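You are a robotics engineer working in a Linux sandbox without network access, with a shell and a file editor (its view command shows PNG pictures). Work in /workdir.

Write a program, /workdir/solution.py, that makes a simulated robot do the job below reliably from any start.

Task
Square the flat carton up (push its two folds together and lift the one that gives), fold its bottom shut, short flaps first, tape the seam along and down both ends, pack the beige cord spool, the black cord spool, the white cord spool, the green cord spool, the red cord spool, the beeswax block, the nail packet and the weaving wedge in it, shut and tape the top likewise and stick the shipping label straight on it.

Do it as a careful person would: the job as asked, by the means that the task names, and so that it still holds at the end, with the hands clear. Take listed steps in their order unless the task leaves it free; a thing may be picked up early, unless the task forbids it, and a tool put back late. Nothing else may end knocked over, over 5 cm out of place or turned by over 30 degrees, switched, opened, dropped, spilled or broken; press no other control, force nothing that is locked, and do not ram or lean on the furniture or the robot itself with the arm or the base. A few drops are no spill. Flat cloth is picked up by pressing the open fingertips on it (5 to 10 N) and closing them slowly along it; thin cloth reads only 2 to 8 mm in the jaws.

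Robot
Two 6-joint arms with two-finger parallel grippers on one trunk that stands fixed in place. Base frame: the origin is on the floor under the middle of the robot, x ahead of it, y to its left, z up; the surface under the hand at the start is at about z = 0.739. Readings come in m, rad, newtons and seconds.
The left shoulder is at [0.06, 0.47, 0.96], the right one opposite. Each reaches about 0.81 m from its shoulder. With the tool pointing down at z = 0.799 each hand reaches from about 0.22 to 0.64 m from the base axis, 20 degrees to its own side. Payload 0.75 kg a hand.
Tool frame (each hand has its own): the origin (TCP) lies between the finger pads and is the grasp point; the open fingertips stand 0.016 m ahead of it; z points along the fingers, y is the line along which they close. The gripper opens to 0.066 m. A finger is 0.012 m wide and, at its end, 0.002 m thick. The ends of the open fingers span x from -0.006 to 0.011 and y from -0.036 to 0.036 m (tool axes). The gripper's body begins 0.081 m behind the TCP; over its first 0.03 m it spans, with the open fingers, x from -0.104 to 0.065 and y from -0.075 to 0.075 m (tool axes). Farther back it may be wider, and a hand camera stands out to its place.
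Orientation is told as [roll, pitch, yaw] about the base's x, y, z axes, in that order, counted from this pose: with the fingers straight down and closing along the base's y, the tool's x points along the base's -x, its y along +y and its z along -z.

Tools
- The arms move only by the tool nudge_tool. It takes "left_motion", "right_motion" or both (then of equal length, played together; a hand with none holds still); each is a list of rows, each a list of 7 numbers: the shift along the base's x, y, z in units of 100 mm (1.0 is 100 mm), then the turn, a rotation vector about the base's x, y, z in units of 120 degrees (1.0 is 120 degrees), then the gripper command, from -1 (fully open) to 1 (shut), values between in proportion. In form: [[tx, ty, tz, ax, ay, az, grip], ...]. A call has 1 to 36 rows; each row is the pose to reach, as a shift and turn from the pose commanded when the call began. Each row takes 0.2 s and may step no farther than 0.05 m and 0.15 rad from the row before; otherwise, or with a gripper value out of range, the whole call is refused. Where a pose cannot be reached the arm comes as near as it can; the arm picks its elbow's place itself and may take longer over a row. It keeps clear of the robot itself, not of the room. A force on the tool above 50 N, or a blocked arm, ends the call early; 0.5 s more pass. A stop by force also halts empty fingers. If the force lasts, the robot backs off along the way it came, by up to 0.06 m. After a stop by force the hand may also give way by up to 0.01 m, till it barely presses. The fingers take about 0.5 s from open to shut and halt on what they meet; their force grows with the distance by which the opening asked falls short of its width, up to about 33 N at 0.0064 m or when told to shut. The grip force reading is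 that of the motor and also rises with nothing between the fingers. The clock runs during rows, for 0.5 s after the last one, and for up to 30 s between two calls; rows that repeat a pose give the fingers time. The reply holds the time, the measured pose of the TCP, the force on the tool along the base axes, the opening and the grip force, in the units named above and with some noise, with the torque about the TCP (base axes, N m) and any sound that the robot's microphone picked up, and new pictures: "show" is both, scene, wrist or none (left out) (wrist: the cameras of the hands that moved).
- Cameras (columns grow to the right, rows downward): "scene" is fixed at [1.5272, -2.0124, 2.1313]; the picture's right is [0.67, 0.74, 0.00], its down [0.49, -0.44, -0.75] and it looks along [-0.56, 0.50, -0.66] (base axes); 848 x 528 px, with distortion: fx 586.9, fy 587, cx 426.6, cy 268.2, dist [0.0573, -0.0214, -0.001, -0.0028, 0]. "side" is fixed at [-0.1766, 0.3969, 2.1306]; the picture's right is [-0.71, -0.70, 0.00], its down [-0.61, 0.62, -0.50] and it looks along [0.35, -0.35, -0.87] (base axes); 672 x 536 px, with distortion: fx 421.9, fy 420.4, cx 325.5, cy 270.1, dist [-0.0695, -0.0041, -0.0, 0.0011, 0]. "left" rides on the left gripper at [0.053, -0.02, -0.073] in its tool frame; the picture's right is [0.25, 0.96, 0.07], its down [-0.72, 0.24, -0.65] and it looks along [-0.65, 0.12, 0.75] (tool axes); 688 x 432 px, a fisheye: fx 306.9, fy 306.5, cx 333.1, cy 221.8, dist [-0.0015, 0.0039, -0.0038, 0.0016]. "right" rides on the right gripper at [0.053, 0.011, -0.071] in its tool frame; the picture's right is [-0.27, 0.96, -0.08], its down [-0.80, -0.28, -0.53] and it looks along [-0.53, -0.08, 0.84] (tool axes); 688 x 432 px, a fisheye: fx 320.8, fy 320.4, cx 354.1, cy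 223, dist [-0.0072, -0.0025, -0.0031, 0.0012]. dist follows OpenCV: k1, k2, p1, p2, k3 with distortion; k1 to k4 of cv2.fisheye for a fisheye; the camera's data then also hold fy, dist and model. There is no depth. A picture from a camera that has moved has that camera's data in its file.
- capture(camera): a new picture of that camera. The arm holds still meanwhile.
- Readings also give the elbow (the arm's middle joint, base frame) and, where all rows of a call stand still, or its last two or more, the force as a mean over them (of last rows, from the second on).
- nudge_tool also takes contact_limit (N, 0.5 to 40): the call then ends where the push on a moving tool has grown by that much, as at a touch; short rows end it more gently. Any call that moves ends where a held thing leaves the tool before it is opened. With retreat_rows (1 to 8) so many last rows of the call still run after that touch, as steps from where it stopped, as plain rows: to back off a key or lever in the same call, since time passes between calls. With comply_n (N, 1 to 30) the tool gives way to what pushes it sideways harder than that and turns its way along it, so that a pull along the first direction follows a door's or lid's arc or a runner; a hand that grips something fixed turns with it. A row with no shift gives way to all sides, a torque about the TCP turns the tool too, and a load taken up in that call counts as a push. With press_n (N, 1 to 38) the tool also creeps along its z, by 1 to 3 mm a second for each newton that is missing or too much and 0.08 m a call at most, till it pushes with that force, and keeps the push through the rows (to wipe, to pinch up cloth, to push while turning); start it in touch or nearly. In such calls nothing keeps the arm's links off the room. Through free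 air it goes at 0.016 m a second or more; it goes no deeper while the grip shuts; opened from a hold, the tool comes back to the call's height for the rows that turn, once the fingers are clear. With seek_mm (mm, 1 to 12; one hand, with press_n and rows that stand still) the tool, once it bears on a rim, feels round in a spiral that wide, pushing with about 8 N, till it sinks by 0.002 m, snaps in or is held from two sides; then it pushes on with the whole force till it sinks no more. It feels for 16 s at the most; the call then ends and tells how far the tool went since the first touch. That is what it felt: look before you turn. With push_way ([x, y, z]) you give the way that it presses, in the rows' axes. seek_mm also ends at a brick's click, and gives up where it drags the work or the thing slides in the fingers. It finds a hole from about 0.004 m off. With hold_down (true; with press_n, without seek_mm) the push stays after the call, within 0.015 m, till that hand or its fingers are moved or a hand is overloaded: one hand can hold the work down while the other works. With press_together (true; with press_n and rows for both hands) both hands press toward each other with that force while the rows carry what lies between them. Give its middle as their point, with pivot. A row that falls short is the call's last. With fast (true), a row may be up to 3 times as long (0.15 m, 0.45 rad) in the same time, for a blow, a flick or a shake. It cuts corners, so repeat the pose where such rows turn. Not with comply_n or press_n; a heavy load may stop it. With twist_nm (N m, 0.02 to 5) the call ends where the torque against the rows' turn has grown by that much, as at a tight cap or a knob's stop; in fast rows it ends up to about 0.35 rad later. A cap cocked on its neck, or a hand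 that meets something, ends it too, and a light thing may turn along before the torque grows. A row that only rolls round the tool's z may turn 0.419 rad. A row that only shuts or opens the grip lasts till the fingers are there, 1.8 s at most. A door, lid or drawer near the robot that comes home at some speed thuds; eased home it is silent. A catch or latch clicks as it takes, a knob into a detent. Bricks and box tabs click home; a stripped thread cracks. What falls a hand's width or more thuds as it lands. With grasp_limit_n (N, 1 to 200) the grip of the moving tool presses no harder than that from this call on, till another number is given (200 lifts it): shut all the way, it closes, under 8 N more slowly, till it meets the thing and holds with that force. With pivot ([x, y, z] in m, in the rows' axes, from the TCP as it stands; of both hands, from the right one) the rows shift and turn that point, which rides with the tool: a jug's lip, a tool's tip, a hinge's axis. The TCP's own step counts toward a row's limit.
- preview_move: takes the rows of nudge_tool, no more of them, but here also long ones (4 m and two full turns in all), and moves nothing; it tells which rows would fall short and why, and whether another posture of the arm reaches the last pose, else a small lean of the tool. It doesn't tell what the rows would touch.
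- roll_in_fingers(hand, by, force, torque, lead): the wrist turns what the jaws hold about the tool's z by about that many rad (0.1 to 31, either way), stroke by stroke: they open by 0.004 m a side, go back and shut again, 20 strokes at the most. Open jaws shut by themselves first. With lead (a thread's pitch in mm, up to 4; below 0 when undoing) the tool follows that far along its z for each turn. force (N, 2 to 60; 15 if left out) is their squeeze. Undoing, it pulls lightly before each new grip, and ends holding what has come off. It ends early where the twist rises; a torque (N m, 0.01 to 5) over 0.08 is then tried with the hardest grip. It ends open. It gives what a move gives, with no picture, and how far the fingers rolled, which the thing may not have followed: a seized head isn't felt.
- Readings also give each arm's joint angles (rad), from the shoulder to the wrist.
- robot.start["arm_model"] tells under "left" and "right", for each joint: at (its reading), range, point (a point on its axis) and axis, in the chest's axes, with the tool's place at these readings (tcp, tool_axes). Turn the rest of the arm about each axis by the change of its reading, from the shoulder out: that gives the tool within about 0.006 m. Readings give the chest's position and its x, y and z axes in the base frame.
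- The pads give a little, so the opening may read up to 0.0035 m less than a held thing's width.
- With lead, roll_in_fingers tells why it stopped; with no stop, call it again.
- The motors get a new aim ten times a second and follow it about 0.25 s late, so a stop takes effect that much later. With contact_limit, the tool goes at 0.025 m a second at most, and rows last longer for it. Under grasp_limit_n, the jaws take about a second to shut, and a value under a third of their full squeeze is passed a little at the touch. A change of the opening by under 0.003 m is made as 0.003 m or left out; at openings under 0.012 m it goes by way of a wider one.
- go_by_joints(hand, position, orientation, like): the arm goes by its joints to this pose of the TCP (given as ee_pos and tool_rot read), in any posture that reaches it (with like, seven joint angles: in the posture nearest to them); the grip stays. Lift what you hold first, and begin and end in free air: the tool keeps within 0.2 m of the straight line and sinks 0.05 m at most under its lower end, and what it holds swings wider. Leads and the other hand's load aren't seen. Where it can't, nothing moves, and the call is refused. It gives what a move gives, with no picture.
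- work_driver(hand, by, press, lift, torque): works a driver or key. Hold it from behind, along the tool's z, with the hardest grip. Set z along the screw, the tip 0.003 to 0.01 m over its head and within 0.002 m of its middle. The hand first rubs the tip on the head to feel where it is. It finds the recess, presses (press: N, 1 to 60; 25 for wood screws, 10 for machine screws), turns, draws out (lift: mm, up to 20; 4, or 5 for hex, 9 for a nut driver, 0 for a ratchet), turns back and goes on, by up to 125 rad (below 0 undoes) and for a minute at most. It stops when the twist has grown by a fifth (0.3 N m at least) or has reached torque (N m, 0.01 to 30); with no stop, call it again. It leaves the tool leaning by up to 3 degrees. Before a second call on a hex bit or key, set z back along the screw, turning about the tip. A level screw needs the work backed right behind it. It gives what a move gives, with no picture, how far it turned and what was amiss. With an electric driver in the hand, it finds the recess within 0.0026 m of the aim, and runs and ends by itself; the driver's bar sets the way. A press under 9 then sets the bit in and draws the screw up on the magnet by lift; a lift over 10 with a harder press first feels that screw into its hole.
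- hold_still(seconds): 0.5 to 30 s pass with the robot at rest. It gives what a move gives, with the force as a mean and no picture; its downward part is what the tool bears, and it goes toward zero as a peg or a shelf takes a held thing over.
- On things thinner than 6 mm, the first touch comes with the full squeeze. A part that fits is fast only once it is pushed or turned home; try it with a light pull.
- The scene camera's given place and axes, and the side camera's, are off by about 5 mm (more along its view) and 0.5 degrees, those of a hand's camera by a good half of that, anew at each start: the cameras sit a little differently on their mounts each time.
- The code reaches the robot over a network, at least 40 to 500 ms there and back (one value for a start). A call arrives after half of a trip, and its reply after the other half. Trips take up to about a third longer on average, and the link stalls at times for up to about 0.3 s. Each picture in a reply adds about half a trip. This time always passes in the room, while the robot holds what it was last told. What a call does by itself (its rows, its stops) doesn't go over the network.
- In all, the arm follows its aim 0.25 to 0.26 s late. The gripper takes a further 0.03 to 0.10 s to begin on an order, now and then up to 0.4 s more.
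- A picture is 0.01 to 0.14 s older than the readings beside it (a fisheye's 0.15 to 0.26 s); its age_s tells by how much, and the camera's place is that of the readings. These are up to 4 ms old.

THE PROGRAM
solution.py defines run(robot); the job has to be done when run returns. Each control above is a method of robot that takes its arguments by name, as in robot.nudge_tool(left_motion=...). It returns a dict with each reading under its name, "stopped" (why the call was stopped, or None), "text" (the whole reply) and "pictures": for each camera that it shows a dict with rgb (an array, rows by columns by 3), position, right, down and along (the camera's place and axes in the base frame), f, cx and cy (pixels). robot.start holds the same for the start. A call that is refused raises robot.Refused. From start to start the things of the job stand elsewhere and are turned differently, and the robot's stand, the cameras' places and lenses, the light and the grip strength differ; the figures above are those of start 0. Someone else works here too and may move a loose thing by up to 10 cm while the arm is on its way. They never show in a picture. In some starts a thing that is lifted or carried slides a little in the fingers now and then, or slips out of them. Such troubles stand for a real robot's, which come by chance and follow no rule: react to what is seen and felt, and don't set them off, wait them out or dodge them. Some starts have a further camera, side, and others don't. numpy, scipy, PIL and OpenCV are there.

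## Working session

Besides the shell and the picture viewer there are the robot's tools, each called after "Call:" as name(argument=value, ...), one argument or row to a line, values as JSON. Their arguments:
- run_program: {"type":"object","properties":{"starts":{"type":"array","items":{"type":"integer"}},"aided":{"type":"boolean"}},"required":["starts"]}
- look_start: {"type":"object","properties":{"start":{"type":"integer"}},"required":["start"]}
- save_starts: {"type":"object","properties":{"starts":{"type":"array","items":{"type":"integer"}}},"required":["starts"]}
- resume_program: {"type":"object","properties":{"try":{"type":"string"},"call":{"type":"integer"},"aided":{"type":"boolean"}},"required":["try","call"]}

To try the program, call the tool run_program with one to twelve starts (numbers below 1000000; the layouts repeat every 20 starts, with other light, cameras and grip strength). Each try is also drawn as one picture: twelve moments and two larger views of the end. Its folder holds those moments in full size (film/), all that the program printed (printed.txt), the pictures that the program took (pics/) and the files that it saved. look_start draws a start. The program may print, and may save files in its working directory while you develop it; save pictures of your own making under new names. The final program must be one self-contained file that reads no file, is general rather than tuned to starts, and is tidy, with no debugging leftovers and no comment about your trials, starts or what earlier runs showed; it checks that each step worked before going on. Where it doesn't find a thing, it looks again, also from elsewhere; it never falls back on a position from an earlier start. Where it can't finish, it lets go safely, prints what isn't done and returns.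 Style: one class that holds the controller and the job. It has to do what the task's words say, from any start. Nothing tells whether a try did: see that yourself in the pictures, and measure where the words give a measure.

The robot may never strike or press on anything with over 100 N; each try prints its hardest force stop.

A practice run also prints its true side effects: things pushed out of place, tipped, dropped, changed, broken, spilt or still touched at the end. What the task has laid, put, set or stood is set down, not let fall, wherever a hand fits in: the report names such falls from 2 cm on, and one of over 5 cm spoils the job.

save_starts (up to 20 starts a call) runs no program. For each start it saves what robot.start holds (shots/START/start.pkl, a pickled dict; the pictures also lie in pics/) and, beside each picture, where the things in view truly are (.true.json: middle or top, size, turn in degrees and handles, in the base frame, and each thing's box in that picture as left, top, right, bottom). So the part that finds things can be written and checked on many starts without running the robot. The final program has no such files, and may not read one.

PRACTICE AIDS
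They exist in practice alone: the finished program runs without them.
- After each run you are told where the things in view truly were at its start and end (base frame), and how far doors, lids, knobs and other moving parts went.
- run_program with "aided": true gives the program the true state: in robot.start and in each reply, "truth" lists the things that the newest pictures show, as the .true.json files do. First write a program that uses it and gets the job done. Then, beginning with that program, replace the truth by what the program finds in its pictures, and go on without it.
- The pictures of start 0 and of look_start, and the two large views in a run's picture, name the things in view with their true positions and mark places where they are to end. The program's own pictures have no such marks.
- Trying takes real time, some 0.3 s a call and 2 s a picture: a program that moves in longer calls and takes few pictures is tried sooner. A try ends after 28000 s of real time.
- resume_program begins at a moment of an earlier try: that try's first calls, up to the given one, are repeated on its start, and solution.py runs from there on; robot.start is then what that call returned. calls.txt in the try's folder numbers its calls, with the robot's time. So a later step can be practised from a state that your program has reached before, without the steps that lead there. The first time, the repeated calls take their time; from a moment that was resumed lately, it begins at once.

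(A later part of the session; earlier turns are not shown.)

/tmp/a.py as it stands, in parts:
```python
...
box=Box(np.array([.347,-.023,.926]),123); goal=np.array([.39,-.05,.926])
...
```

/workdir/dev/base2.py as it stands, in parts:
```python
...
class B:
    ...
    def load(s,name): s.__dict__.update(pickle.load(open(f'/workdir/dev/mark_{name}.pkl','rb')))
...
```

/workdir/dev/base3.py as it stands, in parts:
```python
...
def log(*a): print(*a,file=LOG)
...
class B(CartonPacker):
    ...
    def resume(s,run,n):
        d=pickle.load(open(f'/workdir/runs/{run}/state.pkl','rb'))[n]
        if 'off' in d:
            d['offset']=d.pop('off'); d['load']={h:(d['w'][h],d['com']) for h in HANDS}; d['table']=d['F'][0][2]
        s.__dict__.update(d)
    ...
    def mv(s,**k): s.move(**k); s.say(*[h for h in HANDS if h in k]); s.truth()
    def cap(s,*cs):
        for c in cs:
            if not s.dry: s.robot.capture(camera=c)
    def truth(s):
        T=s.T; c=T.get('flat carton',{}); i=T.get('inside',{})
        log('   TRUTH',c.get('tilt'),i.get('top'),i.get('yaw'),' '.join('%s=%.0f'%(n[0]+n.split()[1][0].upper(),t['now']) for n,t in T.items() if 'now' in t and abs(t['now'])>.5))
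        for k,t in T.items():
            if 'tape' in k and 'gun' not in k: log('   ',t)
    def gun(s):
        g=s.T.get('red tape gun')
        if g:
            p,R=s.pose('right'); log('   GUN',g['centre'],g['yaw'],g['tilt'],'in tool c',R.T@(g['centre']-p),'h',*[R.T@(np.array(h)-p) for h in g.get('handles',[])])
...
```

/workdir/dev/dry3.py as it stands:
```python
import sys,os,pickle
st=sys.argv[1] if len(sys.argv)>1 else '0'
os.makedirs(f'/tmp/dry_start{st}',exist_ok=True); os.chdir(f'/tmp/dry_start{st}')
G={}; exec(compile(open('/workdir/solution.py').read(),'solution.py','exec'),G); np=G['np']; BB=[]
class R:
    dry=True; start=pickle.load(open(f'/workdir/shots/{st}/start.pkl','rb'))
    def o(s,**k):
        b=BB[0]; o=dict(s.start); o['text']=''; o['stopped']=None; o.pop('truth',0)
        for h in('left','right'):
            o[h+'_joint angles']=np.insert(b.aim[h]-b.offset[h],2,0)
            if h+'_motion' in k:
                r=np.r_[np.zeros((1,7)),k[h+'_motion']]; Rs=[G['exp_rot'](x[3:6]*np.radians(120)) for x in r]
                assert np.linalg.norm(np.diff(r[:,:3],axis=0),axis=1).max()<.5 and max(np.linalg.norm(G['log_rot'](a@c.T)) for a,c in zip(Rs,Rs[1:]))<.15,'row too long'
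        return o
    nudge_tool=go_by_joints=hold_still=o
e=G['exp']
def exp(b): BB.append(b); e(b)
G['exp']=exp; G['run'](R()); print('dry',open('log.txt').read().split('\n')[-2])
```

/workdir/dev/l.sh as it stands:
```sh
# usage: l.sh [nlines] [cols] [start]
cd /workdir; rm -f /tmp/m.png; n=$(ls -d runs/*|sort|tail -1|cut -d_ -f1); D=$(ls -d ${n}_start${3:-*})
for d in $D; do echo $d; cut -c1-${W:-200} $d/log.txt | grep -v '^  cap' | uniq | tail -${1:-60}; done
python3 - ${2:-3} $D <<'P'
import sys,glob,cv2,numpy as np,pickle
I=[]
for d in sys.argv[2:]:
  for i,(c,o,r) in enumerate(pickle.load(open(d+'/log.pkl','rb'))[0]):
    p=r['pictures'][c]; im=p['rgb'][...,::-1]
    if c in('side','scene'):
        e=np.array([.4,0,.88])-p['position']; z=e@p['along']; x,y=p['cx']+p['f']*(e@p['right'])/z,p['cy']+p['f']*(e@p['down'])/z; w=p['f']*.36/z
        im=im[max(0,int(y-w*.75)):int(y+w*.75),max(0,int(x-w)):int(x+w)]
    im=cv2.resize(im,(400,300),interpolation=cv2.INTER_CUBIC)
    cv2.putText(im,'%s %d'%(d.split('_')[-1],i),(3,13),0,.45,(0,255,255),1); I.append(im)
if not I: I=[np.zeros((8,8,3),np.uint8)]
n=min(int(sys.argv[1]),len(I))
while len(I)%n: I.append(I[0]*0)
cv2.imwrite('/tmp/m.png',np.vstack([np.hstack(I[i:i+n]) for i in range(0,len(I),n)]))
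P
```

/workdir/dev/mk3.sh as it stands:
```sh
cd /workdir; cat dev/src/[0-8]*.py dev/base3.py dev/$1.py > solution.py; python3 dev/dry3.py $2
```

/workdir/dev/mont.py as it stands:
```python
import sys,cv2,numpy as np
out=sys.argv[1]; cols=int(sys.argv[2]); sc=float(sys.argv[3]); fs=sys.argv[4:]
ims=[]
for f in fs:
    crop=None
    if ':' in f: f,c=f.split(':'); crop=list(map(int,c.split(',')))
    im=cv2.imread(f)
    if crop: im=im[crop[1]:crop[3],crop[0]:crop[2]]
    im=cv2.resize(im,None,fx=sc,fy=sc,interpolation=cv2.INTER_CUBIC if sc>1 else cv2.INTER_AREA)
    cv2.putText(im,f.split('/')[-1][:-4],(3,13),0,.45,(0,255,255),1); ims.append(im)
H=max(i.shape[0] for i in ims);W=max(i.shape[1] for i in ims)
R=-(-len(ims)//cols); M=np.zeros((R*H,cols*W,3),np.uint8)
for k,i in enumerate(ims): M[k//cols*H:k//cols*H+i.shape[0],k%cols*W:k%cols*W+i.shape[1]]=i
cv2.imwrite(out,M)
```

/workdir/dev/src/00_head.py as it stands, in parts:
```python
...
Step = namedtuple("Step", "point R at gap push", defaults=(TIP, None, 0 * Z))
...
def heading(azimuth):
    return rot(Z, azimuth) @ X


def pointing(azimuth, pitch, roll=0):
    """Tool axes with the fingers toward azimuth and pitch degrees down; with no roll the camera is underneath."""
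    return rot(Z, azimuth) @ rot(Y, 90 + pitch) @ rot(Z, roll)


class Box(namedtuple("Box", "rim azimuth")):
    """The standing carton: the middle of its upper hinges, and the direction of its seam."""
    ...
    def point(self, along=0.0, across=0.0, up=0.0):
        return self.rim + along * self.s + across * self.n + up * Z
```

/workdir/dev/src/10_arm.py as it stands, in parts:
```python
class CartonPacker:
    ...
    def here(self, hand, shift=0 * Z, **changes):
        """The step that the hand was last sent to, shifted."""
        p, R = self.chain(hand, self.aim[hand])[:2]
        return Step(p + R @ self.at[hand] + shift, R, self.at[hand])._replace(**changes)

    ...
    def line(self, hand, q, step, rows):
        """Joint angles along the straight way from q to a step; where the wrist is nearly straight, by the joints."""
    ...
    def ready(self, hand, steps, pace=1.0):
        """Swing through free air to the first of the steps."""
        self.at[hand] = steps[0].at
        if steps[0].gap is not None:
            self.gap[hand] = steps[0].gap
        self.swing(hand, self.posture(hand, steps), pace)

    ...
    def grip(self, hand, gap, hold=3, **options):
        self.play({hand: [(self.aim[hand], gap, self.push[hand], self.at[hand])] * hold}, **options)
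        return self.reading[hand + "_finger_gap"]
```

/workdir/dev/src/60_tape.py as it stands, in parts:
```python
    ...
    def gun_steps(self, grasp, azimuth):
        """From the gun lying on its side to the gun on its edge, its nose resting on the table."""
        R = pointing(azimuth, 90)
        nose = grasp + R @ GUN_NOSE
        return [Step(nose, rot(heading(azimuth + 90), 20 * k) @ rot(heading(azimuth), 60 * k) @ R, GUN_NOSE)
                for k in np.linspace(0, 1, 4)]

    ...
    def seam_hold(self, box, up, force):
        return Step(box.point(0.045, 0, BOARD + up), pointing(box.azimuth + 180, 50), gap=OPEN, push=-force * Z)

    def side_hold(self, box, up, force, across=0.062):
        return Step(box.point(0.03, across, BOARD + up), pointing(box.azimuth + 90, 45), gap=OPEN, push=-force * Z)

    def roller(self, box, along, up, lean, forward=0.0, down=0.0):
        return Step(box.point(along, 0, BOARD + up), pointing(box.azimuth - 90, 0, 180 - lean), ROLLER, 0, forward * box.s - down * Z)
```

View /tmp/m.png

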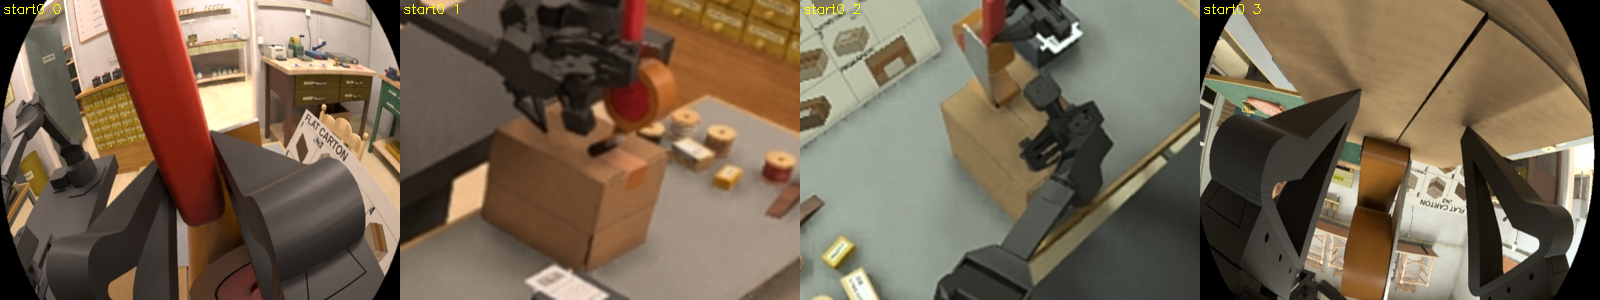

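```bash
cd /workdir && cat dev/cam0.py | head -60; cat > dev/unwrap.py <<'E'
# unwrap.py run idx cx cy az rimz : rectified views of the top and the end walls
import sys,pickle,cv2,numpy as np
sys.path.insert(0,'/workdir/dev')
def project(p,P):
    e=P-p['position']; v=np.stack([e@p['right'],e@p['down'],e@p['along']],-1); k=p['dist']
    if 'fish' in str(p.get('model')):
        r=np.hypot(v[...,0],v[...,1]); t=np.arctan2(r,v[...,2]); d=t*(1+k[0]*t**2+k[1]*t**4+k[2]*t**6+k[3]*t**8)/r; x,y=v[...,0]*d,v[...,1]*d
    else:
        x,y=v[...,0]/v[...,2],v[...,1]/v[...,2]; r=x*x+y*y; f=1+k[0]*r+k[1]*r*r+k[4]*r**3; x,y=x*f+2*k[2]*x*y+k[3]*(r+2*x*x),y*f+k[2]*(r+2*y*y)+2*k[3]*x*y
    return np.stack([p['cx']+p['f']*x,p['cy']+p['fy']*y],-1)
if __name__=='__main__':
    run=sys.argv[1]; cx,cy,az,z=map(float,sys.argv[3:7]); s=np.array([np.cos(np.radians(az)),np.sin(np.radians(az)),0]); n=np.cross(s,[0,0,1]); I=[]
    for i in map(int,sys.argv[2].split(',')):
        c,o,r=pickle.load(open(f'/workdir/runs/{run}/log.pkl','rb'))[0][i]; p=r['pictures'][c]
        u,w=np.meshgrid(np.arange(-.23,.23,.0005),np.arange(-.07,.07,.0005)); a=np.clip(u,-.1237,.1237); d=np.abs(u-a)
        P=np.array([cx,cy,z])+a[...,None]*s+w[...,None]*n-d[...,None]*[0,0,1]
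        im=cv2.remap(p['rgb'][...,::-1],project(p,P).astype('f4'),None,cv2.INTER_CUBIC)
        for k in np.arange(0,.101,.02):
            for sg in(1,-1): x=int((.23+sg*(.1237+k))/.0005); cv2.line(im,(x,0),(x,15),(0,255,255))
        cv2.line(im,(0,140),(15,140),(0,255,255)); I.append(im)
    cv2.imwrite('/tmp/m.png',np.vstack(I))
E
python3 dev/unwrap.py 050_start0 1,3 .391 -.052 177 .9296
```

```text
import numpy as np,cv2,json,glob,pickle
from scipy.spatial.transform import Rotation as Rot
def proj(p,X,pos=None,R=None):
    R=np.array([p['right'],p['down'],p['along']]).T if R is None else R
    c=(np.atleast_2d(X)-(p['position'] if pos is None else pos))@R
    d=p['dist']
    if p['model']=='fisheye':
        r=np.hypot(c[:,0],c[:,1])+1e-12; t=np.arctan2(r,c[:,2]); td=t*(1+d[0]*t**2+d[1]*t**4+d[2]*t**6+d[3]*t**8)
        x,y=c[:,0]/r*td,c[:,1]/r*td
    else:
        a,b=c[:,0]/c[:,2],c[:,1]/c[:,2]; r2=a*a+b*b; k=1+d[0]*r2+d[1]*r2**2+d[4]*r2**3
        x=a*k+2*d[2]*a*b+d[3]*(r2+2*a*a); y=b*k+d[2]*(r2+2*b*b)+2*d[3]*a*b
    return np.stack([p['f']*x+p['cx'],p['fy']*y+p['cy']],1)
def truth(i):
    T={}
    for f in glob.glob(f'/workdir/shots/{i}/pics/*.true.json'):
        for t in json.load(open(f))['things']: T[t['name']]=t
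    return T
```

View /tmp/m.png

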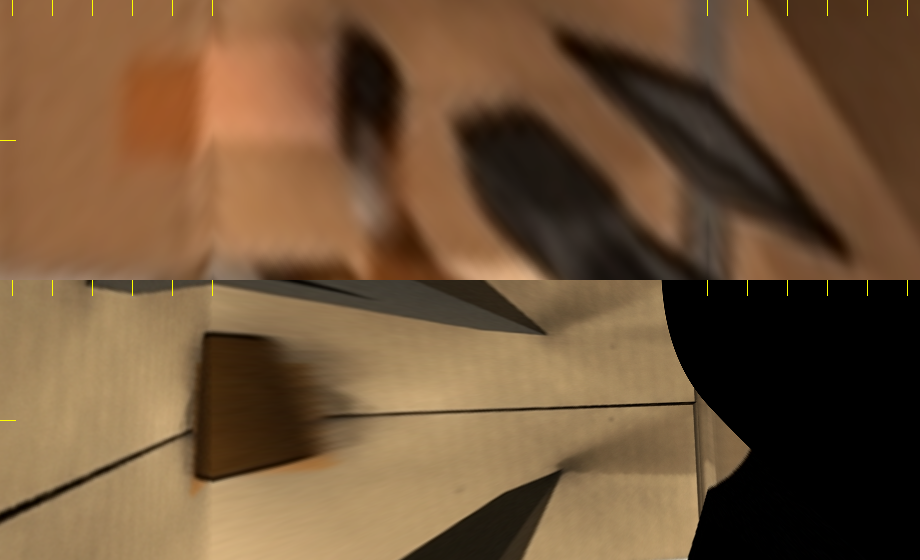

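```bash
cd /workdir; cat > dev/f9.py <<'E'
def exp(b):
    b.resume('050_start0',81); box=Box(np.array([.391,-.052,b.table+.1869]),177)
    g=lambda *a,**k:b.roller(box,*a,**k)._replace(at=np.array([-.179,-.0375,.002]))
    S=b.side_hold
    b.mv(left=[b.seam_hold(box,.03,0),S(box,.03,0)],speed=.1); b.mv(left=[S(box,0,12)]); b.cap('left')
    b.mv(right=[g(-.045,.012,10,1,7),g(.04,.012,15,1,7),g(.118,.012,45,1,7)],speed=.04); b.gun(); b.cap('left')
    b.mv(right=[g(.130,.010,48,-1,5),g(.136,0,50,-5,2),g(.136,-.02,50,-8,1)],speed=.025,hold=2); b.gun()
    b.mv(right=[g(.136,-.035,50,-8,1)],speed=.025,hold=2)
    b.mv(right=[g(.136,-.05,50,-8,1)],speed=.025,hold=2); b.gun();b.cap('left','side')
    for l in(40,30,20): b.mv(right=[g(.136,-.05,l,-6,1)],speed=.025,spin=.2); b.gun()
    b.cap('left')
E
sh dev/mk3.sh f9
```

```text
dry END 90
```

Call:
resume_program(
  try="050_start0",
  call=81,
  aided=true,
)

```text
start 0: the program ran to its end; ended at 269 s after 14 calls; force stops 0; side effects: mo carton back bottom is still touched; mo gun is still touched; picture: runs/051_start0/film.png
truly, at the start (base frame, m): flat carton middle [0.435, 0.1, 0.741], turned -93.0 degrees; beige cord spool middle [0.423, 0.411, 0.761], turned -72.0 degrees; flat carton inside top [0.39, 0.102, 0.828], turned -93.0 degrees; black cord spool middle [0.318, 0.325, 0.761], turned -52.0 degrees; white cord spool middle [0.34, 0.416, 0.761], turned 34.0 degrees; green cord spool middle [0.618, 0.433, 0.761], turned 58.0 degrees; red cord spool middle [0.554, 0.403, 0.761], turned 98.0 degrees; beeswax block middle [0.501, 0.32, 0.751], turned -81.0 degrees; nail packet middle [0.411, 0.338, 0.755], turned -13.0 degrees; weaving wedge middle [0.619, 0.325, 0.749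], turned -83.0 degrees; shipping label middle [0.565, -0.292, 0.814], turned -93.0 degrees; flat carton back bottom flap middle [0.332, -0.065, 0.751], turned to 0.0 degrees (shut 90.0, open 0.0); flat carton front bottom flap middle [0.341, 0.105, 0.741], turned to 0.0 degrees (shut 90.0, open 0.0); flat carton left bottom flap middle [0.347, 0.14, 0.748], turned to 0.0 degrees (shut 90.0, open 0.0); flat carton back wall middle [0.426, -0.07, 0.751], turned to 178.0 degrees (shut 90.0, open 0.0); flat carton left wall middle [0.436, 0.135, 0.748], turned to 2.0 degrees (shut 90.0, open 0.0)
truly, at the end (base frame, m): flat carton middle [0.404, -0.133, 0.876], turned -1.0 degrees; beige cord spool middle [0.423, 0.411, 0.761], turned -72.0 degrees; flat carton inside top [0.405, -0.047, 0.92], turned -1.0 degrees; black cord spool middle [0.318, 0.325, 0.761], turned -52.0 degrees; white cord spool middle [0.34, 0.416, 0.761], turned 34.0 degrees; green cord spool middle [0.618, 0.433, 0.761], turned 58.0 degrees; red cord spool middle [0.554, 0.403, 0.761], turned 98.0 degrees; beeswax block middle [0.501, 0.32, 0.751], turned -81.0 degrees; nail packet middle [0.411, 0.338, 0.755], turned -13.0 degrees; weaving wedge middle [0.619, 0.325, 0.749], turned -83.0 degrees; shipping label middle [0.565, -0.293, 0.814], turned -93.0 degrees; flat carton back bottom flap middle [0.407, -0.003, 0.926], turned to 90.3 degrees (shut 90.0, open 0.0); red tape gun middle [0.261, -0.052, 1.032], turned -8.0 degrees; flat carton left bottom flap middle [0.327, -0.046, 0.922], turned to 90.0 degrees (shut 90.0, open 0.0); flat carton back wall middle [0.407, 0.04, 0.876], turned to 90.4 degrees (shut 90.0, open 0.0); flat carton front bottom flap middle [0.405, -0.09, 0.926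], turned to 90.2 degrees (shut 90.0, open 0.0)
truly, parts that move: flat carton back bottom flap turns from 90 (shut) to 0 (open) degrees: 0 at the start, 0 to 90.3 on the way, 90.3 at the end; flat carton front bottom flap turns from 90 (shut) to 0 (open) degrees: 0 at the start, 0 to 90.3 on the way, 90.2 at the end; flat carton left bottom flap turns from 90 (shut) to 0 (open) degrees: 0 at the start, 0 to 90 on the way, 90 at the end; flat carton back wall turns from 90 (shut) to 0 (open) degrees: 178 at the start, 90.4 to 178 on the way, 90.4 at the end; flat carton left wall turns from 90 (shut) to 0 (open) degrees: 2 at the start, 2 to 89.6 on the way, 89.6 at the end; flat carton right bottom flap turns from 90 (shut) to 0 (open) degrees: 90 at the start, 90 to 90 on the way, 90 at the end
```

```bash
cd /workdir && sh dev/l.sh 50 3
```

```text
runs/051_start0
#82 l t244 [0.364 0.013 0.958] e [ 0  2 -1] [ 0.2  0.1 -0. ] F [-5  4 -1] gap66 q [ 0.8  0.4  1.6  0.8  0.8 -1.3]
   TRUTH 90 [0.391, -0.05, 0.92] -3.0 bB=90 lB=90 bW=90 fB=90
#83 l t246 [0.365 0.011 0.932] e [0 0 2] [-0.1 -0.3 -0.1] F [-2  4 20] gap66 q [ 0.8  0.4  1.6  0.9  0.8 -1.4]
   TRUTH 90 [0.391, -0.056, 0.92] -3.0 bB=90 bW=90 lB=90 fB=90
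   TEXT #85: heard: rip, rip, rip, rip
#85 r t252 [ 0.273 -0.048  0.94 ] e [ 0 -2 -1] [-0.6 -0.5 -0.1] F [ 4  5 -1] gap22 q [ 1.2 -0.2  2.4  2.5  0.7 -0.3]
   TRUTH 90 [0.391, -0.052, 0.92] -3.0 bB=90 bW=90 fB=90 rB=90
   GUN [0.212, -0.049, 1.075] -3.0 89 in tool c [-0.041  0.016 -0.004] h [ 0.052 -0.    -0.006]
#87 r t256 [ 0.269 -0.04   0.934] e [13  5 24] [ 1.7 -4.4 -0.2] F [-6 -2  8] gap22 q [ 1.3 -0.1  2.4  2.8  0.8 -0.7]
   TRUTH 90 [0.4, -0.048, 0.92] -2.0 bB=90 bW=90 fB=90 lW=90
   GUN [0.187, -0.048, 1.057] -3.0 90 in tool c [-0.041  0.016 -0.006] h [ 0.053  0.001 -0.004]
#88 r t258 [ 0.268 -0.051  0.897] e [13 -6  2] [ 0.3  0.5 -2.2] F [-2  0  0] gap22 q [ 1.2 -0.1  2.5  2.8  0.9 -0.7]
   TRUTH 90 [0.405, -0.047, 0.92] -1.0 bB=90 bW=90 fB=90 lW=90
#89 r t261 [ 0.268 -0.053  0.881] e [13 -8  1] [ 0.3  0.9 -2.6] F [-2  0 -1] gap22 q [ 1.2 -0.   2.5  2.8  0.9 -0.7]
   TRUTH 90 [0.405, -0.047, 0.92] -1.0 bB=90 bW=90 fB=90 lW=90
   GUN [0.199, -0.054, 1.012] -7.0 89 in tool c [-0.041  0.017 -0.006] h [ 0.053  0.001 -0.004]
   TEXT #92: heard: snap
#92 r t264 [ 0.267 -0.05   0.882] e [12 -5  2] [ 0.1 -0.4 -1.9] F [  0   1 -10] gap22 q [ 1.1 -0.   2.4  2.7  0.9 -0.4]
   TRUTH 90 [0.405, -0.047, 0.92] -1.0 bB=90 lB=90 bW=90 fB=90
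   GUN [0.218, -0.053, 1.022] -7.0 88 in tool c [-0.041  0.016 -0.005] h [ 0.054  0.001 -0.003]
#93 r t266 [ 0.264 -0.05   0.883] e [ 9 -5  3] [-0.  -0.2 -1.6] F [-4 -2 -6] gap22 q [ 1.  -0.1  2.4  2.5  0.9 -0.1]
   TRUTH 90 [0.405, -0.047, 0.92] -1.0 bB=90 lB=90 bW=90 fB=90
   GUN [0.24, -0.055, 1.029] -8.0 88 in tool c [-0.041  0.015 -0.005] h [ 0.053  0.001 -0.003]
#94 r t268 [ 0.258 -0.044  0.885] e [3 1 5] [ 0.5 -0.  -0.6] F [-7 -4 -1] gap22 q [ 1.  -0.   2.3  2.4  0.9  0.2]
   TRUTH 90 [0.405, -0.047, 0.92] -1.0 bB=90 lB=90 bW=90 fB=90
   GUN [0.261, -0.052, 1.032] -8.0 88 in tool c [-0.042  0.016 -0.004] h [ 0.053  0.001 -0.002]
END 95
```

View /tmp/m.png

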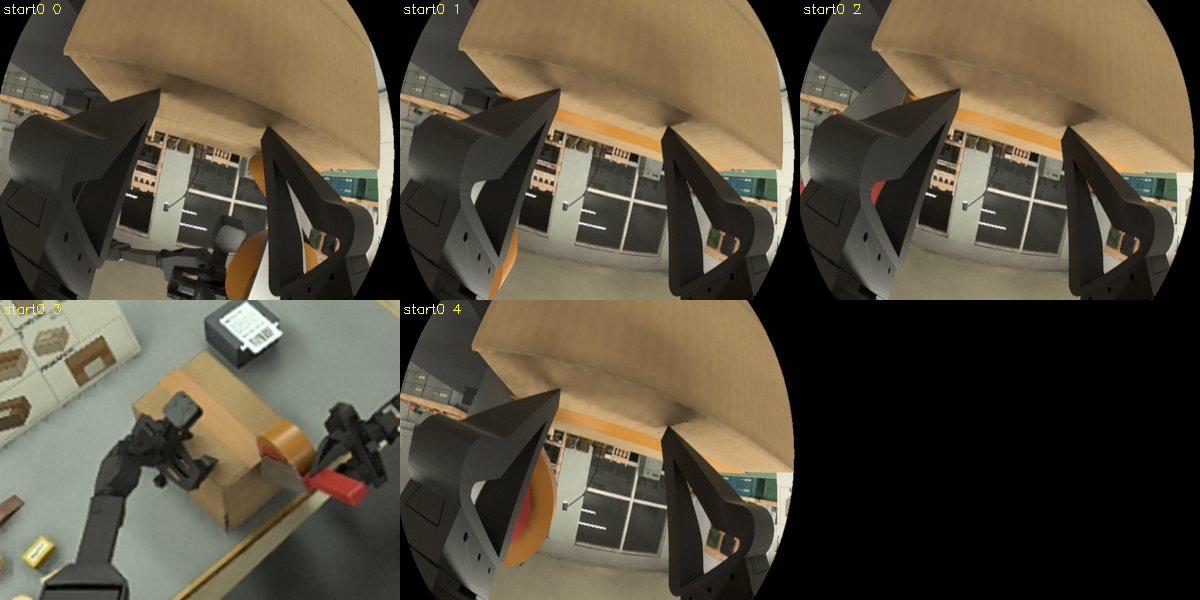

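```bash
cd /workdir; cat > dev/f10.py <<'E'
def exp(b):
    b.resume('051_start0',95); box=Box(np.array([.405,-.047,b.table+.1869]),179)
    g=lambda *a,**k:b.roller(box,*a,**k)._replace(at=np.array([-.179,-.0375,.002]))
    S=b.side_hold
    b.mv(right=[g(.17,-.045,25),g(.17,.04,25)],speed=.04)
    b.mv(left=[S(box,.01,0),S(box,.1,0,.2)],speed=.1)
    roll=b.gun_steps(np.array([.322,-.429,b.table+.03])+.05*heading(6.5),6.5)[::-1]; up=roll[0]._replace(point=roll[0].point+.2*Z)
    b.mv(right=g(0,.06,10),speed=.1)
    b.ready('right',[up]+roll,.7); b.mv(right=roll[0],speed=.1); b.mv(right=roll,spin=.35); b.gun(); b.load['right']=(0,0*Z); b.grip('right',.05); b.mv(right=b.here('right',.2*Z),speed=.1); b.gun()
    b.ready('right',[Step(box.point(.22,-.02,-.02),pointing(50,35))]); b.cap('right','scene','side'); b.truth()
E
sh dev/mk3.sh f10
```

```text
dry END 104
```

Call:
resume_program(
  try="051_start0",
  call=95,
  aided=true,
)

```text
start 0: the program ran to its end; ended at 305 s after 12 calls; force stops 0; side effects: none; picture: runs/052_start0/film.png
truly, at the start (base frame, m): flat carton middle [0.435, 0.1, 0.741], turned -93.0 degrees; beige cord spool middle [0.423, 0.411, 0.761], turned -72.0 degrees; flat carton inside top [0.39, 0.102, 0.828], turned -93.0 degrees; black cord spool middle [0.318, 0.325, 0.761], turned -52.0 degrees; white cord spool middle [0.34, 0.416, 0.761], turned 34.0 degrees; green cord spool middle [0.618, 0.433, 0.761], turned 58.0 degrees; red cord spool middle [0.554, 0.403, 0.761], turned 98.0 degrees; beeswax block middle [0.501, 0.32, 0.751], turned -81.0 degrees; nail packet middle [0.411, 0.338, 0.755], turned -13.0 degrees; weaving wedge middle [0.619, 0.325, 0.749], turned -83.0 degrees; shipping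 label middle [0.565, -0.292, 0.814], turned -93.0 degrees; flat carton back bottom flap middle [0.332, -0.065, 0.751], turned to 0.0 degrees (shut 90.0, open 0.0); flat carton front bottom flap middle [0.341, 0.105, 0.741], turned to 0.0 degrees (shut 90.0, open 0.0); flat carton left bottom flap middle [0.347, 0.14, 0.748], turned to 0.0 degrees (shut 90.0, open 0.0); flat carton back wall middle [0.426, -0.07, 0.751], turned to 178.0 degrees (shut 90.0, open 0.0); flat carton left wall middle [0.436, 0.135, 0.748], turned to 2.0 degrees (shut 90.0, open 0.0)
truly, at the end (base frame, m): flat carton middle [0.365, -0.095, 0.876], turned -15.0 degrees; beige cord spool middle [0.423, 0.411, 0.761], turned -72.0 degrees; flat carton inside top [0.388, -0.011, 0.92], turned -15.0 degrees; black cord spool middle [0.318, 0.325, 0.761], turned -52.0 degrees; white cord spool middle [0.34, 0.416, 0.761], turned 34.0 degrees; green cord spool middle [0.618, 0.433, 0.761], turned 58.0 degrees; red cord spool middle [0.554, 0.403, 0.761], turned 98.0 degrees; beeswax block middle [0.501, 0.32, 0.751], turned -81.0 degrees; nail packet middle [0.411, 0.338, 0.755], turned -13.0 degrees; weaving wedge middle [0.619, 0.325, 0.749], turned -83.0 degrees; shipping label middle [0.565, -0.293, 0.814], turned -93.0 degrees; flat carton left wall middle [0.271, 0.021, 0.876], turned to 89.6 degrees (shut 90.0, open 0.0); flat carton left bottom flap middle [0.312, 0.009, 0.922], turned to 90.0 degrees (shut 90.0, open 0.0); flat carton back bottom flap middle [0.4, 0.031, 0.926], turned to 90.3 degrees (shut 90.0, open 0.0); flat carton left top flap middle [0.271, 0.021, 0.786], turned to 0.0 degrees (shut 90.0, open 0.0); flat carton back wall middle [0.412, 0.072, 0.876], turned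 to 90.4 degrees (shut 90.0, open 0.0)
truly, parts that move: flat carton back bottom flap turns from 90 (shut) to 0 (open) degrees: 0 at the start, 0 to 90.3 on the way, 90.3 at the end; flat carton front bottom flap turns from 90 (shut) to 0 (open) degrees: 0 at the start, 0 to 90.3 on the way, 90.2 at the end; flat carton left bottom flap turns from 90 (shut) to 0 (open) degrees: 0 at the start, 0 to 90 on the way, 90 at the end; flat carton back wall turns from 90 (shut) to 0 (open) degrees: 178 at the start, 90.4 to 178 on the way, 90.4 at the end; flat carton left wall turns from 90 (shut) to 0 (open) degrees: 2 at the start, 2 to 89.6 on the way, 89.6 at the end; flat carton right bottom flap turns from 90 (shut) to 0 (open) degrees: 90 at the start, 90 to 90 on the way, 90 at the end; flat carton left top flap turns from 90 (shut) to 0 (open) degrees: 0 at the start, 0 to 0 on the way, 0 at the end
```

```bash
cd /workdir && sh dev/l.sh 50 3
```

```text
runs/052_start0
#96 r t272 [ 0.233 -0.045  0.973] e [-2  0  3] [ 0.1  0.4 -0.1] F [ 1  2 -8] gap22 q [ 1.  -0.3  2.2  2.2  0.6  0.4]
   TRUTH 90 [0.405, -0.047, 0.92] -1.0 bB=90 lB=90 bW=90 fB=90
#97 l t276 [0.378 0.154 1.029] e [-1  1 -1] [ 0.4 -0.2 -0.3] F [ 6 -2 -1] gap66 q [ 0.5  0.   1.8  0.8  1.1 -1.4]
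   TRUTH 90 [0.406, -0.045, 0.92] -1.0 bB=90 bW=90 lB=90 rB=90
#98 r t279 [ 0.403 -0.05   0.993] e [-2 -3  3] [-0.   0.3 -0.1] F [-5 -3 -5] gap22 q [0.6 0.2 1.6 1.7 1.  1.1]
   TRUTH 90 [0.406, -0.045, 0.92] -1.0 bB=90 bW=90 lB=90 fB=90
#100 r t288 [ 0.556 -0.455  0.738] e [-1 -5 -1] [-0.6  0.8 -0.9] F [-1  0 -2] gap22 q [-0.4  0.6  1.7  0.7  1.6 -0.6]
   TRUTH 90 [0.406, -0.045, 0.92] -1.0 bB=90 bW=90 lB=90
#101 r t292 [ 0.559 -0.449  0.744] e [2 2 5] [ 0.3 -0.6  0.1] F [ 0 -1 -1] gap22 q [0.1 0.3 2.2 0.  0.6 0. ]
   TRUTH 90 [0.406, -0.045, 0.92] -1.0 bB=90 bW=90 lB=90
   GUN [0.414, -0.399, 0.771] 6.0 1 in tool c [-0.043  0.018  0.001] h [0.05  0.002 0.002]
#103 r t297 [ 0.556 -0.451  0.945] e [ 0 -1  6] [-0.2 -0.7 -0. ] F [ 0  1 -4] gap50 q [ 0.2 -0.1  2.  -0.   1.2  0. ]
   TRUTH 90 [0.406, -0.045, 0.92] -1.0 bB=90 bW=90 lB=90 rB=90
   GUN [0.414, -0.4, 0.768] 7.0 0 in tool c [-0.043  0.02   0.205] h [0.049 0.001 0.204]
   TRUTH 90 [0.388, -0.011, 0.92] -15.0 lW=90 lB=90 bB=90 bW=90
END 107
```

View /tmp/m.png

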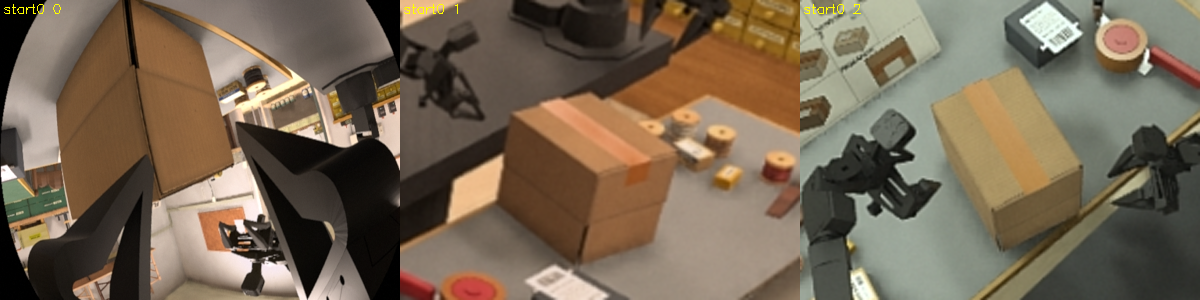

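```bash
cd /workdir; cat > dev/f11.py <<'E'
def exp(b):
    b.resume('051_start0',86); box=Box(np.array([.391,-.052,b.table+.1869]),177)
    g=lambda *a,**k:b.roller(box,*a,**k)._replace(at=np.array([-.179,-.0375,-.004]))
    S=lambda f,d=16:b.side_hold(box,0,0)._replace(push=-d*Z+f*box.s)
    b.mv(right=[g(.12,.012,50,0,3),g(.142,.012,55),g(.142,-.016,55)],left=S(0),speed=.025); b.gun()
    for f in(3,5,7,9):
        b.mv(right=g(.136,-.016,55,-f),left=S(f*.6),speed=.025,hold=2)
        if 'rip' in b.reading['text']: break
    b.mv(right=[g(.136,-.04,55,-f,1)],speed=.025,hold=2); b.gun()
    for l in(45,40,35,30):
        b.mv(right=[g(.136,-.04,l,-f,0)],speed=.025,spin=.2)
        if 'snap' in b.reading['text']: break
    b.mv(right=[g(.14,-.04,45),g(.17,-.04,45),g(.17,.06,25),g(0,.1,10)],left=S(0,8),speed=.08)
    b.cap('side')
E
sh dev/mk3.sh f11
```

```text
dry END 97
```

Call:
resume_program(
  try="051_start0",
  call=86,
  aided=true,
)

```text
start 0: the program ran to its end; ended at 274 s after 9 calls; force stops 0; side effects: mo carton back bottom is still touched; mo gun is still touched; picture: runs/053_start0/film.png
truly, at the start (base frame, m): flat carton middle [0.435, 0.1, 0.741], turned -93.0 degrees; beige cord spool middle [0.423, 0.411, 0.761], turned -72.0 degrees; flat carton inside top [0.39, 0.102, 0.828], turned -93.0 degrees; black cord spool middle [0.318, 0.325, 0.761], turned -52.0 degrees; white cord spool middle [0.34, 0.416, 0.761], turned 34.0 degrees; green cord spool middle [0.618, 0.433, 0.761], turned 58.0 degrees; red cord spool middle [0.554, 0.403, 0.761], turned 98.0 degrees; beeswax block middle [0.501, 0.32, 0.751], turned -81.0 degrees; nail packet middle [0.411, 0.338, 0.755], turned -13.0 degrees; weaving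 wedge middle [0.619, 0.325, 0.749], turned -83.0 degrees; shipping label middle [0.565, -0.292, 0.814], turned -93.0 degrees; flat carton back bottom flap middle [0.332, -0.065, 0.751], turned to 0.0 degrees (shut 90.0, open 0.0); flat carton front bottom flap middle [0.341, 0.105, 0.741], turned to 0.0 degrees (shut 90.0, open 0.0); flat carton left bottom flap middle [0.347, 0.14, 0.748], turned to 0.0 degrees (shut 90.0, open 0.0); flat carton back wall middle [0.426, -0.07, 0.751], turned to 178.0 degrees (shut 90.0, open 0.0); flat carton left wall middle [0.436, 0.135, 0.748], turned to 2.0 degrees (shut 90.0, open 0.0)
truly, at the end (base frame, m): flat carton middle [0.386, -0.137, 0.876], turned -3.0 degrees; beige cord spool middle [0.423, 0.411, 0.761], turned -72.0 degrees; flat carton inside top [0.391, -0.051, 0.92], turned -3.0 degrees; black cord spool middle [0.318, 0.325, 0.761], turned -52.0 degrees; white cord spool middle [0.34, 0.416, 0.761], turned 34.0 degrees; green cord spool middle [0.618, 0.433, 0.761], turned 58.0 degrees; red cord spool middle [0.554, 0.403, 0.761], turned 98.0 degrees; beeswax block middle [0.501, 0.32, 0.751], turned -81.0 degrees; nail packet middle [0.411, 0.338, 0.755], turned -13.0 degrees; weaving wedge middle [0.619, 0.325, 0.749], turned -83.0 degrees; shipping label middle [0.565, -0.293, 0.814], turned -93.0 degrees; flat carton back bottom flap middle [0.395, -0.007, 0.926], turned to 90.3 degrees (shut 90.0, open 0.0); red tape gun middle [0.42, -0.051, 1.175], turned -1.0 degrees; flat carton back wall middle [0.397, 0.036, 0.876], turned to 90.4 degrees (shut 90.0, open 0.0); flat carton left bottom flap middle [0.313, -0.046, 0.922], turned to 90.0 degrees (shut 90.0, open 0.0); flat carton front bottom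 flap middle [0.389, -0.094, 0.926], turned to 90.2 degrees (shut 90.0, open 0.0)
truly, parts that move: flat carton back bottom flap turns from 90 (shut) to 0 (open) degrees: 0 at the start, 0 to 90.3 on the way, 90.3 at the end; flat carton front bottom flap turns from 90 (shut) to 0 (open) degrees: 0 at the start, 0 to 90.3 on the way, 90.2 at the end; flat carton left bottom flap turns from 90 (shut) to 0 (open) degrees: 0 at the start, 0 to 90 on the way, 90 at the end; flat carton back wall turns from 90 (shut) to 0 (open) degrees: 178 at the start, 90.4 to 178 on the way, 90.4 at the end; flat carton left wall turns from 90 (shut) to 0 (open) degrees: 2 at the start, 2 to 89.6 on the way, 89.6 at the end
```

```bash
cd /workdir && sh dev/l.sh 50 3
```

```text
runs/053_start0
#87 l t256 [0.366 0.01  0.933] e [ 2 -2  3] [-0.6 -0.1  0.6] F [ 2 -3 24] gap66 q [ 0.8  0.4  1.6  0.9  0.7 -1.4]
#87 r t256 [ 0.245 -0.044  0.914] e [-4  1  1] [ 0.6  1.3 -0.2] F [ 0  0 -1] gap22 q [ 1.4 -0.1  2.5  2.9  0.8 -0.8]
   TRUTH 90 [0.391, -0.051, 0.92] -3.0 bB=90 bW=90 lB=90 fB=90
   GUN [0.167, -0.042, 1.04] -2.0 90 in tool c [-0.041  0.017 -0.005] h [ 0.053  0.    -0.007]
#88 l t258 [0.362 0.007 0.932] e [-2 -4  3] [-0.5 -0.1  0.1] F [ 1  0 24] gap66 q [ 0.8  0.4  1.6  0.9  0.7 -1.4]
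#88 r t258 [ 0.254 -0.046  0.912] e [-2 -1 -1] [ 0.2  1.3 -0.3] F [-3 -5 -2] gap22 q [ 1.3 -0.1  2.5  2.9  0.8 -0.8]
   TRUTH 90 [0.391, -0.051, 0.92] -3.0 bB=90 bW=90 lB=90 fB=90
#89 l t260 [0.36  0.006 0.933] e [-5 -6  3] [-0.6 -0.1 -0.3] F [ 2 -2 23] gap66 q [ 0.8  0.4  1.6  0.9  0.7 -1.4]
#89 r t260 [ 0.255 -0.045  0.913] e [ 0  0 -1] [ 0.4  1.4 -0.2] F [-4 -4 -2] gap22 q [ 1.3 -0.1  2.5  2.9  0.8 -0.7]
   TRUTH 90 [0.391, -0.051, 0.92] -3.0 bB=90 lB=90 bW=90 fB=90
#90 l t261 [0.356 0.003 0.932] e [-8 -8  3] [-0.6 -0.2 -0.8] F [ 1 -1 26] gap66 q [ 0.8  0.4  1.6  0.9  0.7 -1.4]
#90 r t261 [ 0.256 -0.047  0.912] e [ 1 -2 -1] [ 0.4  1.8 -0.8] F [-5 -5 -4] gap22 q [ 1.3 -0.1  2.5  2.9  0.8 -0.7]
   TRUTH 90 [0.391, -0.051, 0.92] -3.0 bB=90 lB=90 bW=90 fB=90
   TEXT #91: heard: rip
#91 l t263 [0.353 0.002 0.933] e [-11 -10   3] [-0.6 -0.1 -1.4] F [ 2 -2 26] gap66 q [ 0.8  0.4  1.6  0.9  0.7 -1.4]
#91 r t263 [ 0.26  -0.048  0.912] e [ 5 -3 -1] [ 0.4  1.8 -1.3] F [-5 -5 -2] gap22 q [ 1.3 -0.1  2.5  2.9  0.8 -0.7]
   TRUTH 90 [0.391, -0.051, 0.92] -3.0 bB=90 lB=90 bW=90 fB=90
#92 r t265 [ 0.261 -0.05   0.886] e [ 5 -5 -4] [ 0.3  2.8 -2.1] F [-3  0  1] gap22 q [ 1.3 -0.   2.5  2.9  0.9 -0.8]
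   TRUTH 90 [0.391, -0.051, 0.92] -3.0 bB=90 lB=90 bW=90 fB=90
   GUN [0.185, -0.044, 1.01] -4.0 90 in tool c [-0.043  0.014 -0.004] h [ 0.052  0.004 -0.007]
   TEXT #93: heard: rip, snap
#93 r t267 [ 0.265 -0.05   0.89 ] e [10 -5  0] [ 0.   0.8 -1.8] F [ -4   0 -10] gap22 q [ 1.2 -0.1  2.4  2.8  0.9 -0.5]
   TRUTH 90 [0.391, -0.051, 0.92] -3.0 bB=90 lB=90 bW=90 fB=90
#94 l t273 [0.366 0.01  0.933] e [ 2 -1  3] [-0.7 -0.2  0.3] F [ 0  0 15] gap66 q [ 0.8  0.4  1.6  0.9  0.7 -1.4]
#94 r t273 [ 0.39  -0.054  1.032] e [-1 -2  2] [-0.1  0.1  0.1] F [-5 -4 -6] gap22 q [0.6 0.1 1.6 1.7 0.9 1.3]
   TRUTH 90 [0.391, -0.051, 0.92] -3.0 bB=90 bW=90 lB=90 fB=90
END 95
```

View /tmp/m.png

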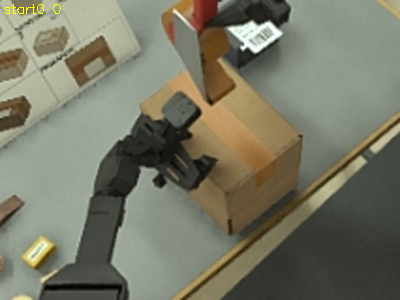

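```bash
cd /workdir && python3 dev/unwrap.py 053_start0 0 .391 -.051 177 .9296; cp /tmp/m.png /tmp/m1.png; python3 dev/mont.py /tmp/m2.png 1 7 runs/053_start0/c00_side.png:290,230,420,330; python3 - <<'E'
import cv2,numpy as np
a=cv2.imread('/tmp/m1.png');b=cv2.imread('/tmp/m2.png');b=cv2.resize(b,(a.shape[1],int(b.shape[0]*a.shape[1]/b.shape[1])));cv2.imwrite('/tmp/m.png',np.vstack([a,b]))
E
grep -B1 -A1 rip runs/04[56]_start0/log.txt | cut -c1-150; cat dev/f4.py
```

```text
runs/045_start0/log.txt:   TEXT #70: heard: rip
runs/045_start0/log.txt-#70 r t224 [ 0.401 -0.033  0.951] e [-26  27   2] [3.  2.1 1.4] F [ 3  5 -2] gap22 q [ 1.   0.2  1.4 -0.7  0.7 -2.5]
--
runs/045_start0/log.txt-   GUN [0.43, -0.065, 1.088] -46.0 91 in tool c [-0.049  0.023  0.023] h [ 0.028 -0.002 -0.03 ]
runs/045_start0/log.txt:   TEXT #72: heard: rip
runs/045_start0/log.txt-#72 r t227 [ 0.389 -0.013  0.952] e [-27  30  11] [3.9 1.4 1.3] F [-2 -7 -2] gap22 q [ 1.1  0.2  1.4 -0.7  0.7 -2.4]
--
runs/045_start0/log.txt-   GUN [0.416, -0.046, 1.087] -27.0 94 in tool c [-0.05   0.021  0.024] h [ 0.026  0.001 -0.03 ]
runs/045_start0/log.txt:   TEXT #74: heard: rip
runs/045_start0/log.txt-#74 r t230 [0.38  0.001 0.952] e [-24  28  11] [3.5 1.2 1.7] F [-1 -6  3] gap22 q [ 1.1  0.2  1.4 -0.7  0.8 -2.4]
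--
runs/046_start0/log.txt-   GUN [0.476, -0.127, 1.038] -5.0 92 in tool c [-0.045  0.018  0.022] h [ 0.031 -0.001 -0.032]
runs/046_start0/log.txt:   TEXT #68: heard: rip
runs/046_start0/log.txt-#68 r t220 [ 0.437 -0.085  0.914] e [-9  6 -4] [-0.2  0.5  1.5] F [ 4 -2 -9] gap22 q [ 0.8  0.1  1.6 -0.4  0.4 -2.7]
runs/046_start0/log.txt-   GUN [0.475, -0.126, 1.049] -16.0 92 in tool c [-0.045  0.019  0.021] h [ 0.032 -0.002 -0.032]
runs/046_start0/log.txt:   TEXT #69: heard: rip
runs/046_start0/log.txt-#69 r t223 [ 0.441 -0.088  0.96 ] e [-5  3  0] [0.2 0.6 0.1] F [ 1  1 -8] gap22 q [ 0.8  0.1  1.5 -0.3  0.6 -2.8]
G=rot(Y,32); ROL=np.array([.033,.002,-.035])+G@[-.231,-.0375,0]
def frame(b):
    if 'inside' not in b.T: return np.array([.371,.022,.929]),rot(Z,33)@Y,rot(Z,33)@X
    i=b.T['inside']; s=rot(Z,i['yaw']+180)@X; return np.array([*i['top'][:2],b.table+.1905]),s,np.cross(s,Z)
def gunner(b):
    M,s,n=frame(b)
    def g(ds,dz,f=0*Z,lean=10): return Step(M+ds*s+dz*Z,rot(-n,lean)@tool_axes(n,-s)@G.T,ROL,0,f)
    return M,s,n,g
def exp(b):
    b.resume('044_start0',63); M,s,n,g=gunner(b); z=-.06
    b.move(right=g(-.15,z,lean=0))
    for f in(3,4.5,6,7.5):
        b.move(right=[g(-.136,z,f*s,0),g(-.136,z+.012,f*s,0)],speed=.02,hold=2); z+=.012; b.say('right'); b.gun()
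    b.move(right=[g(-.136,0,3*s,0),g(-.136,.03,0*s,0)],speed=.02,hold=2); b.say('right'); b.gun(); b.truth()
    b.cap('scene','left')
```

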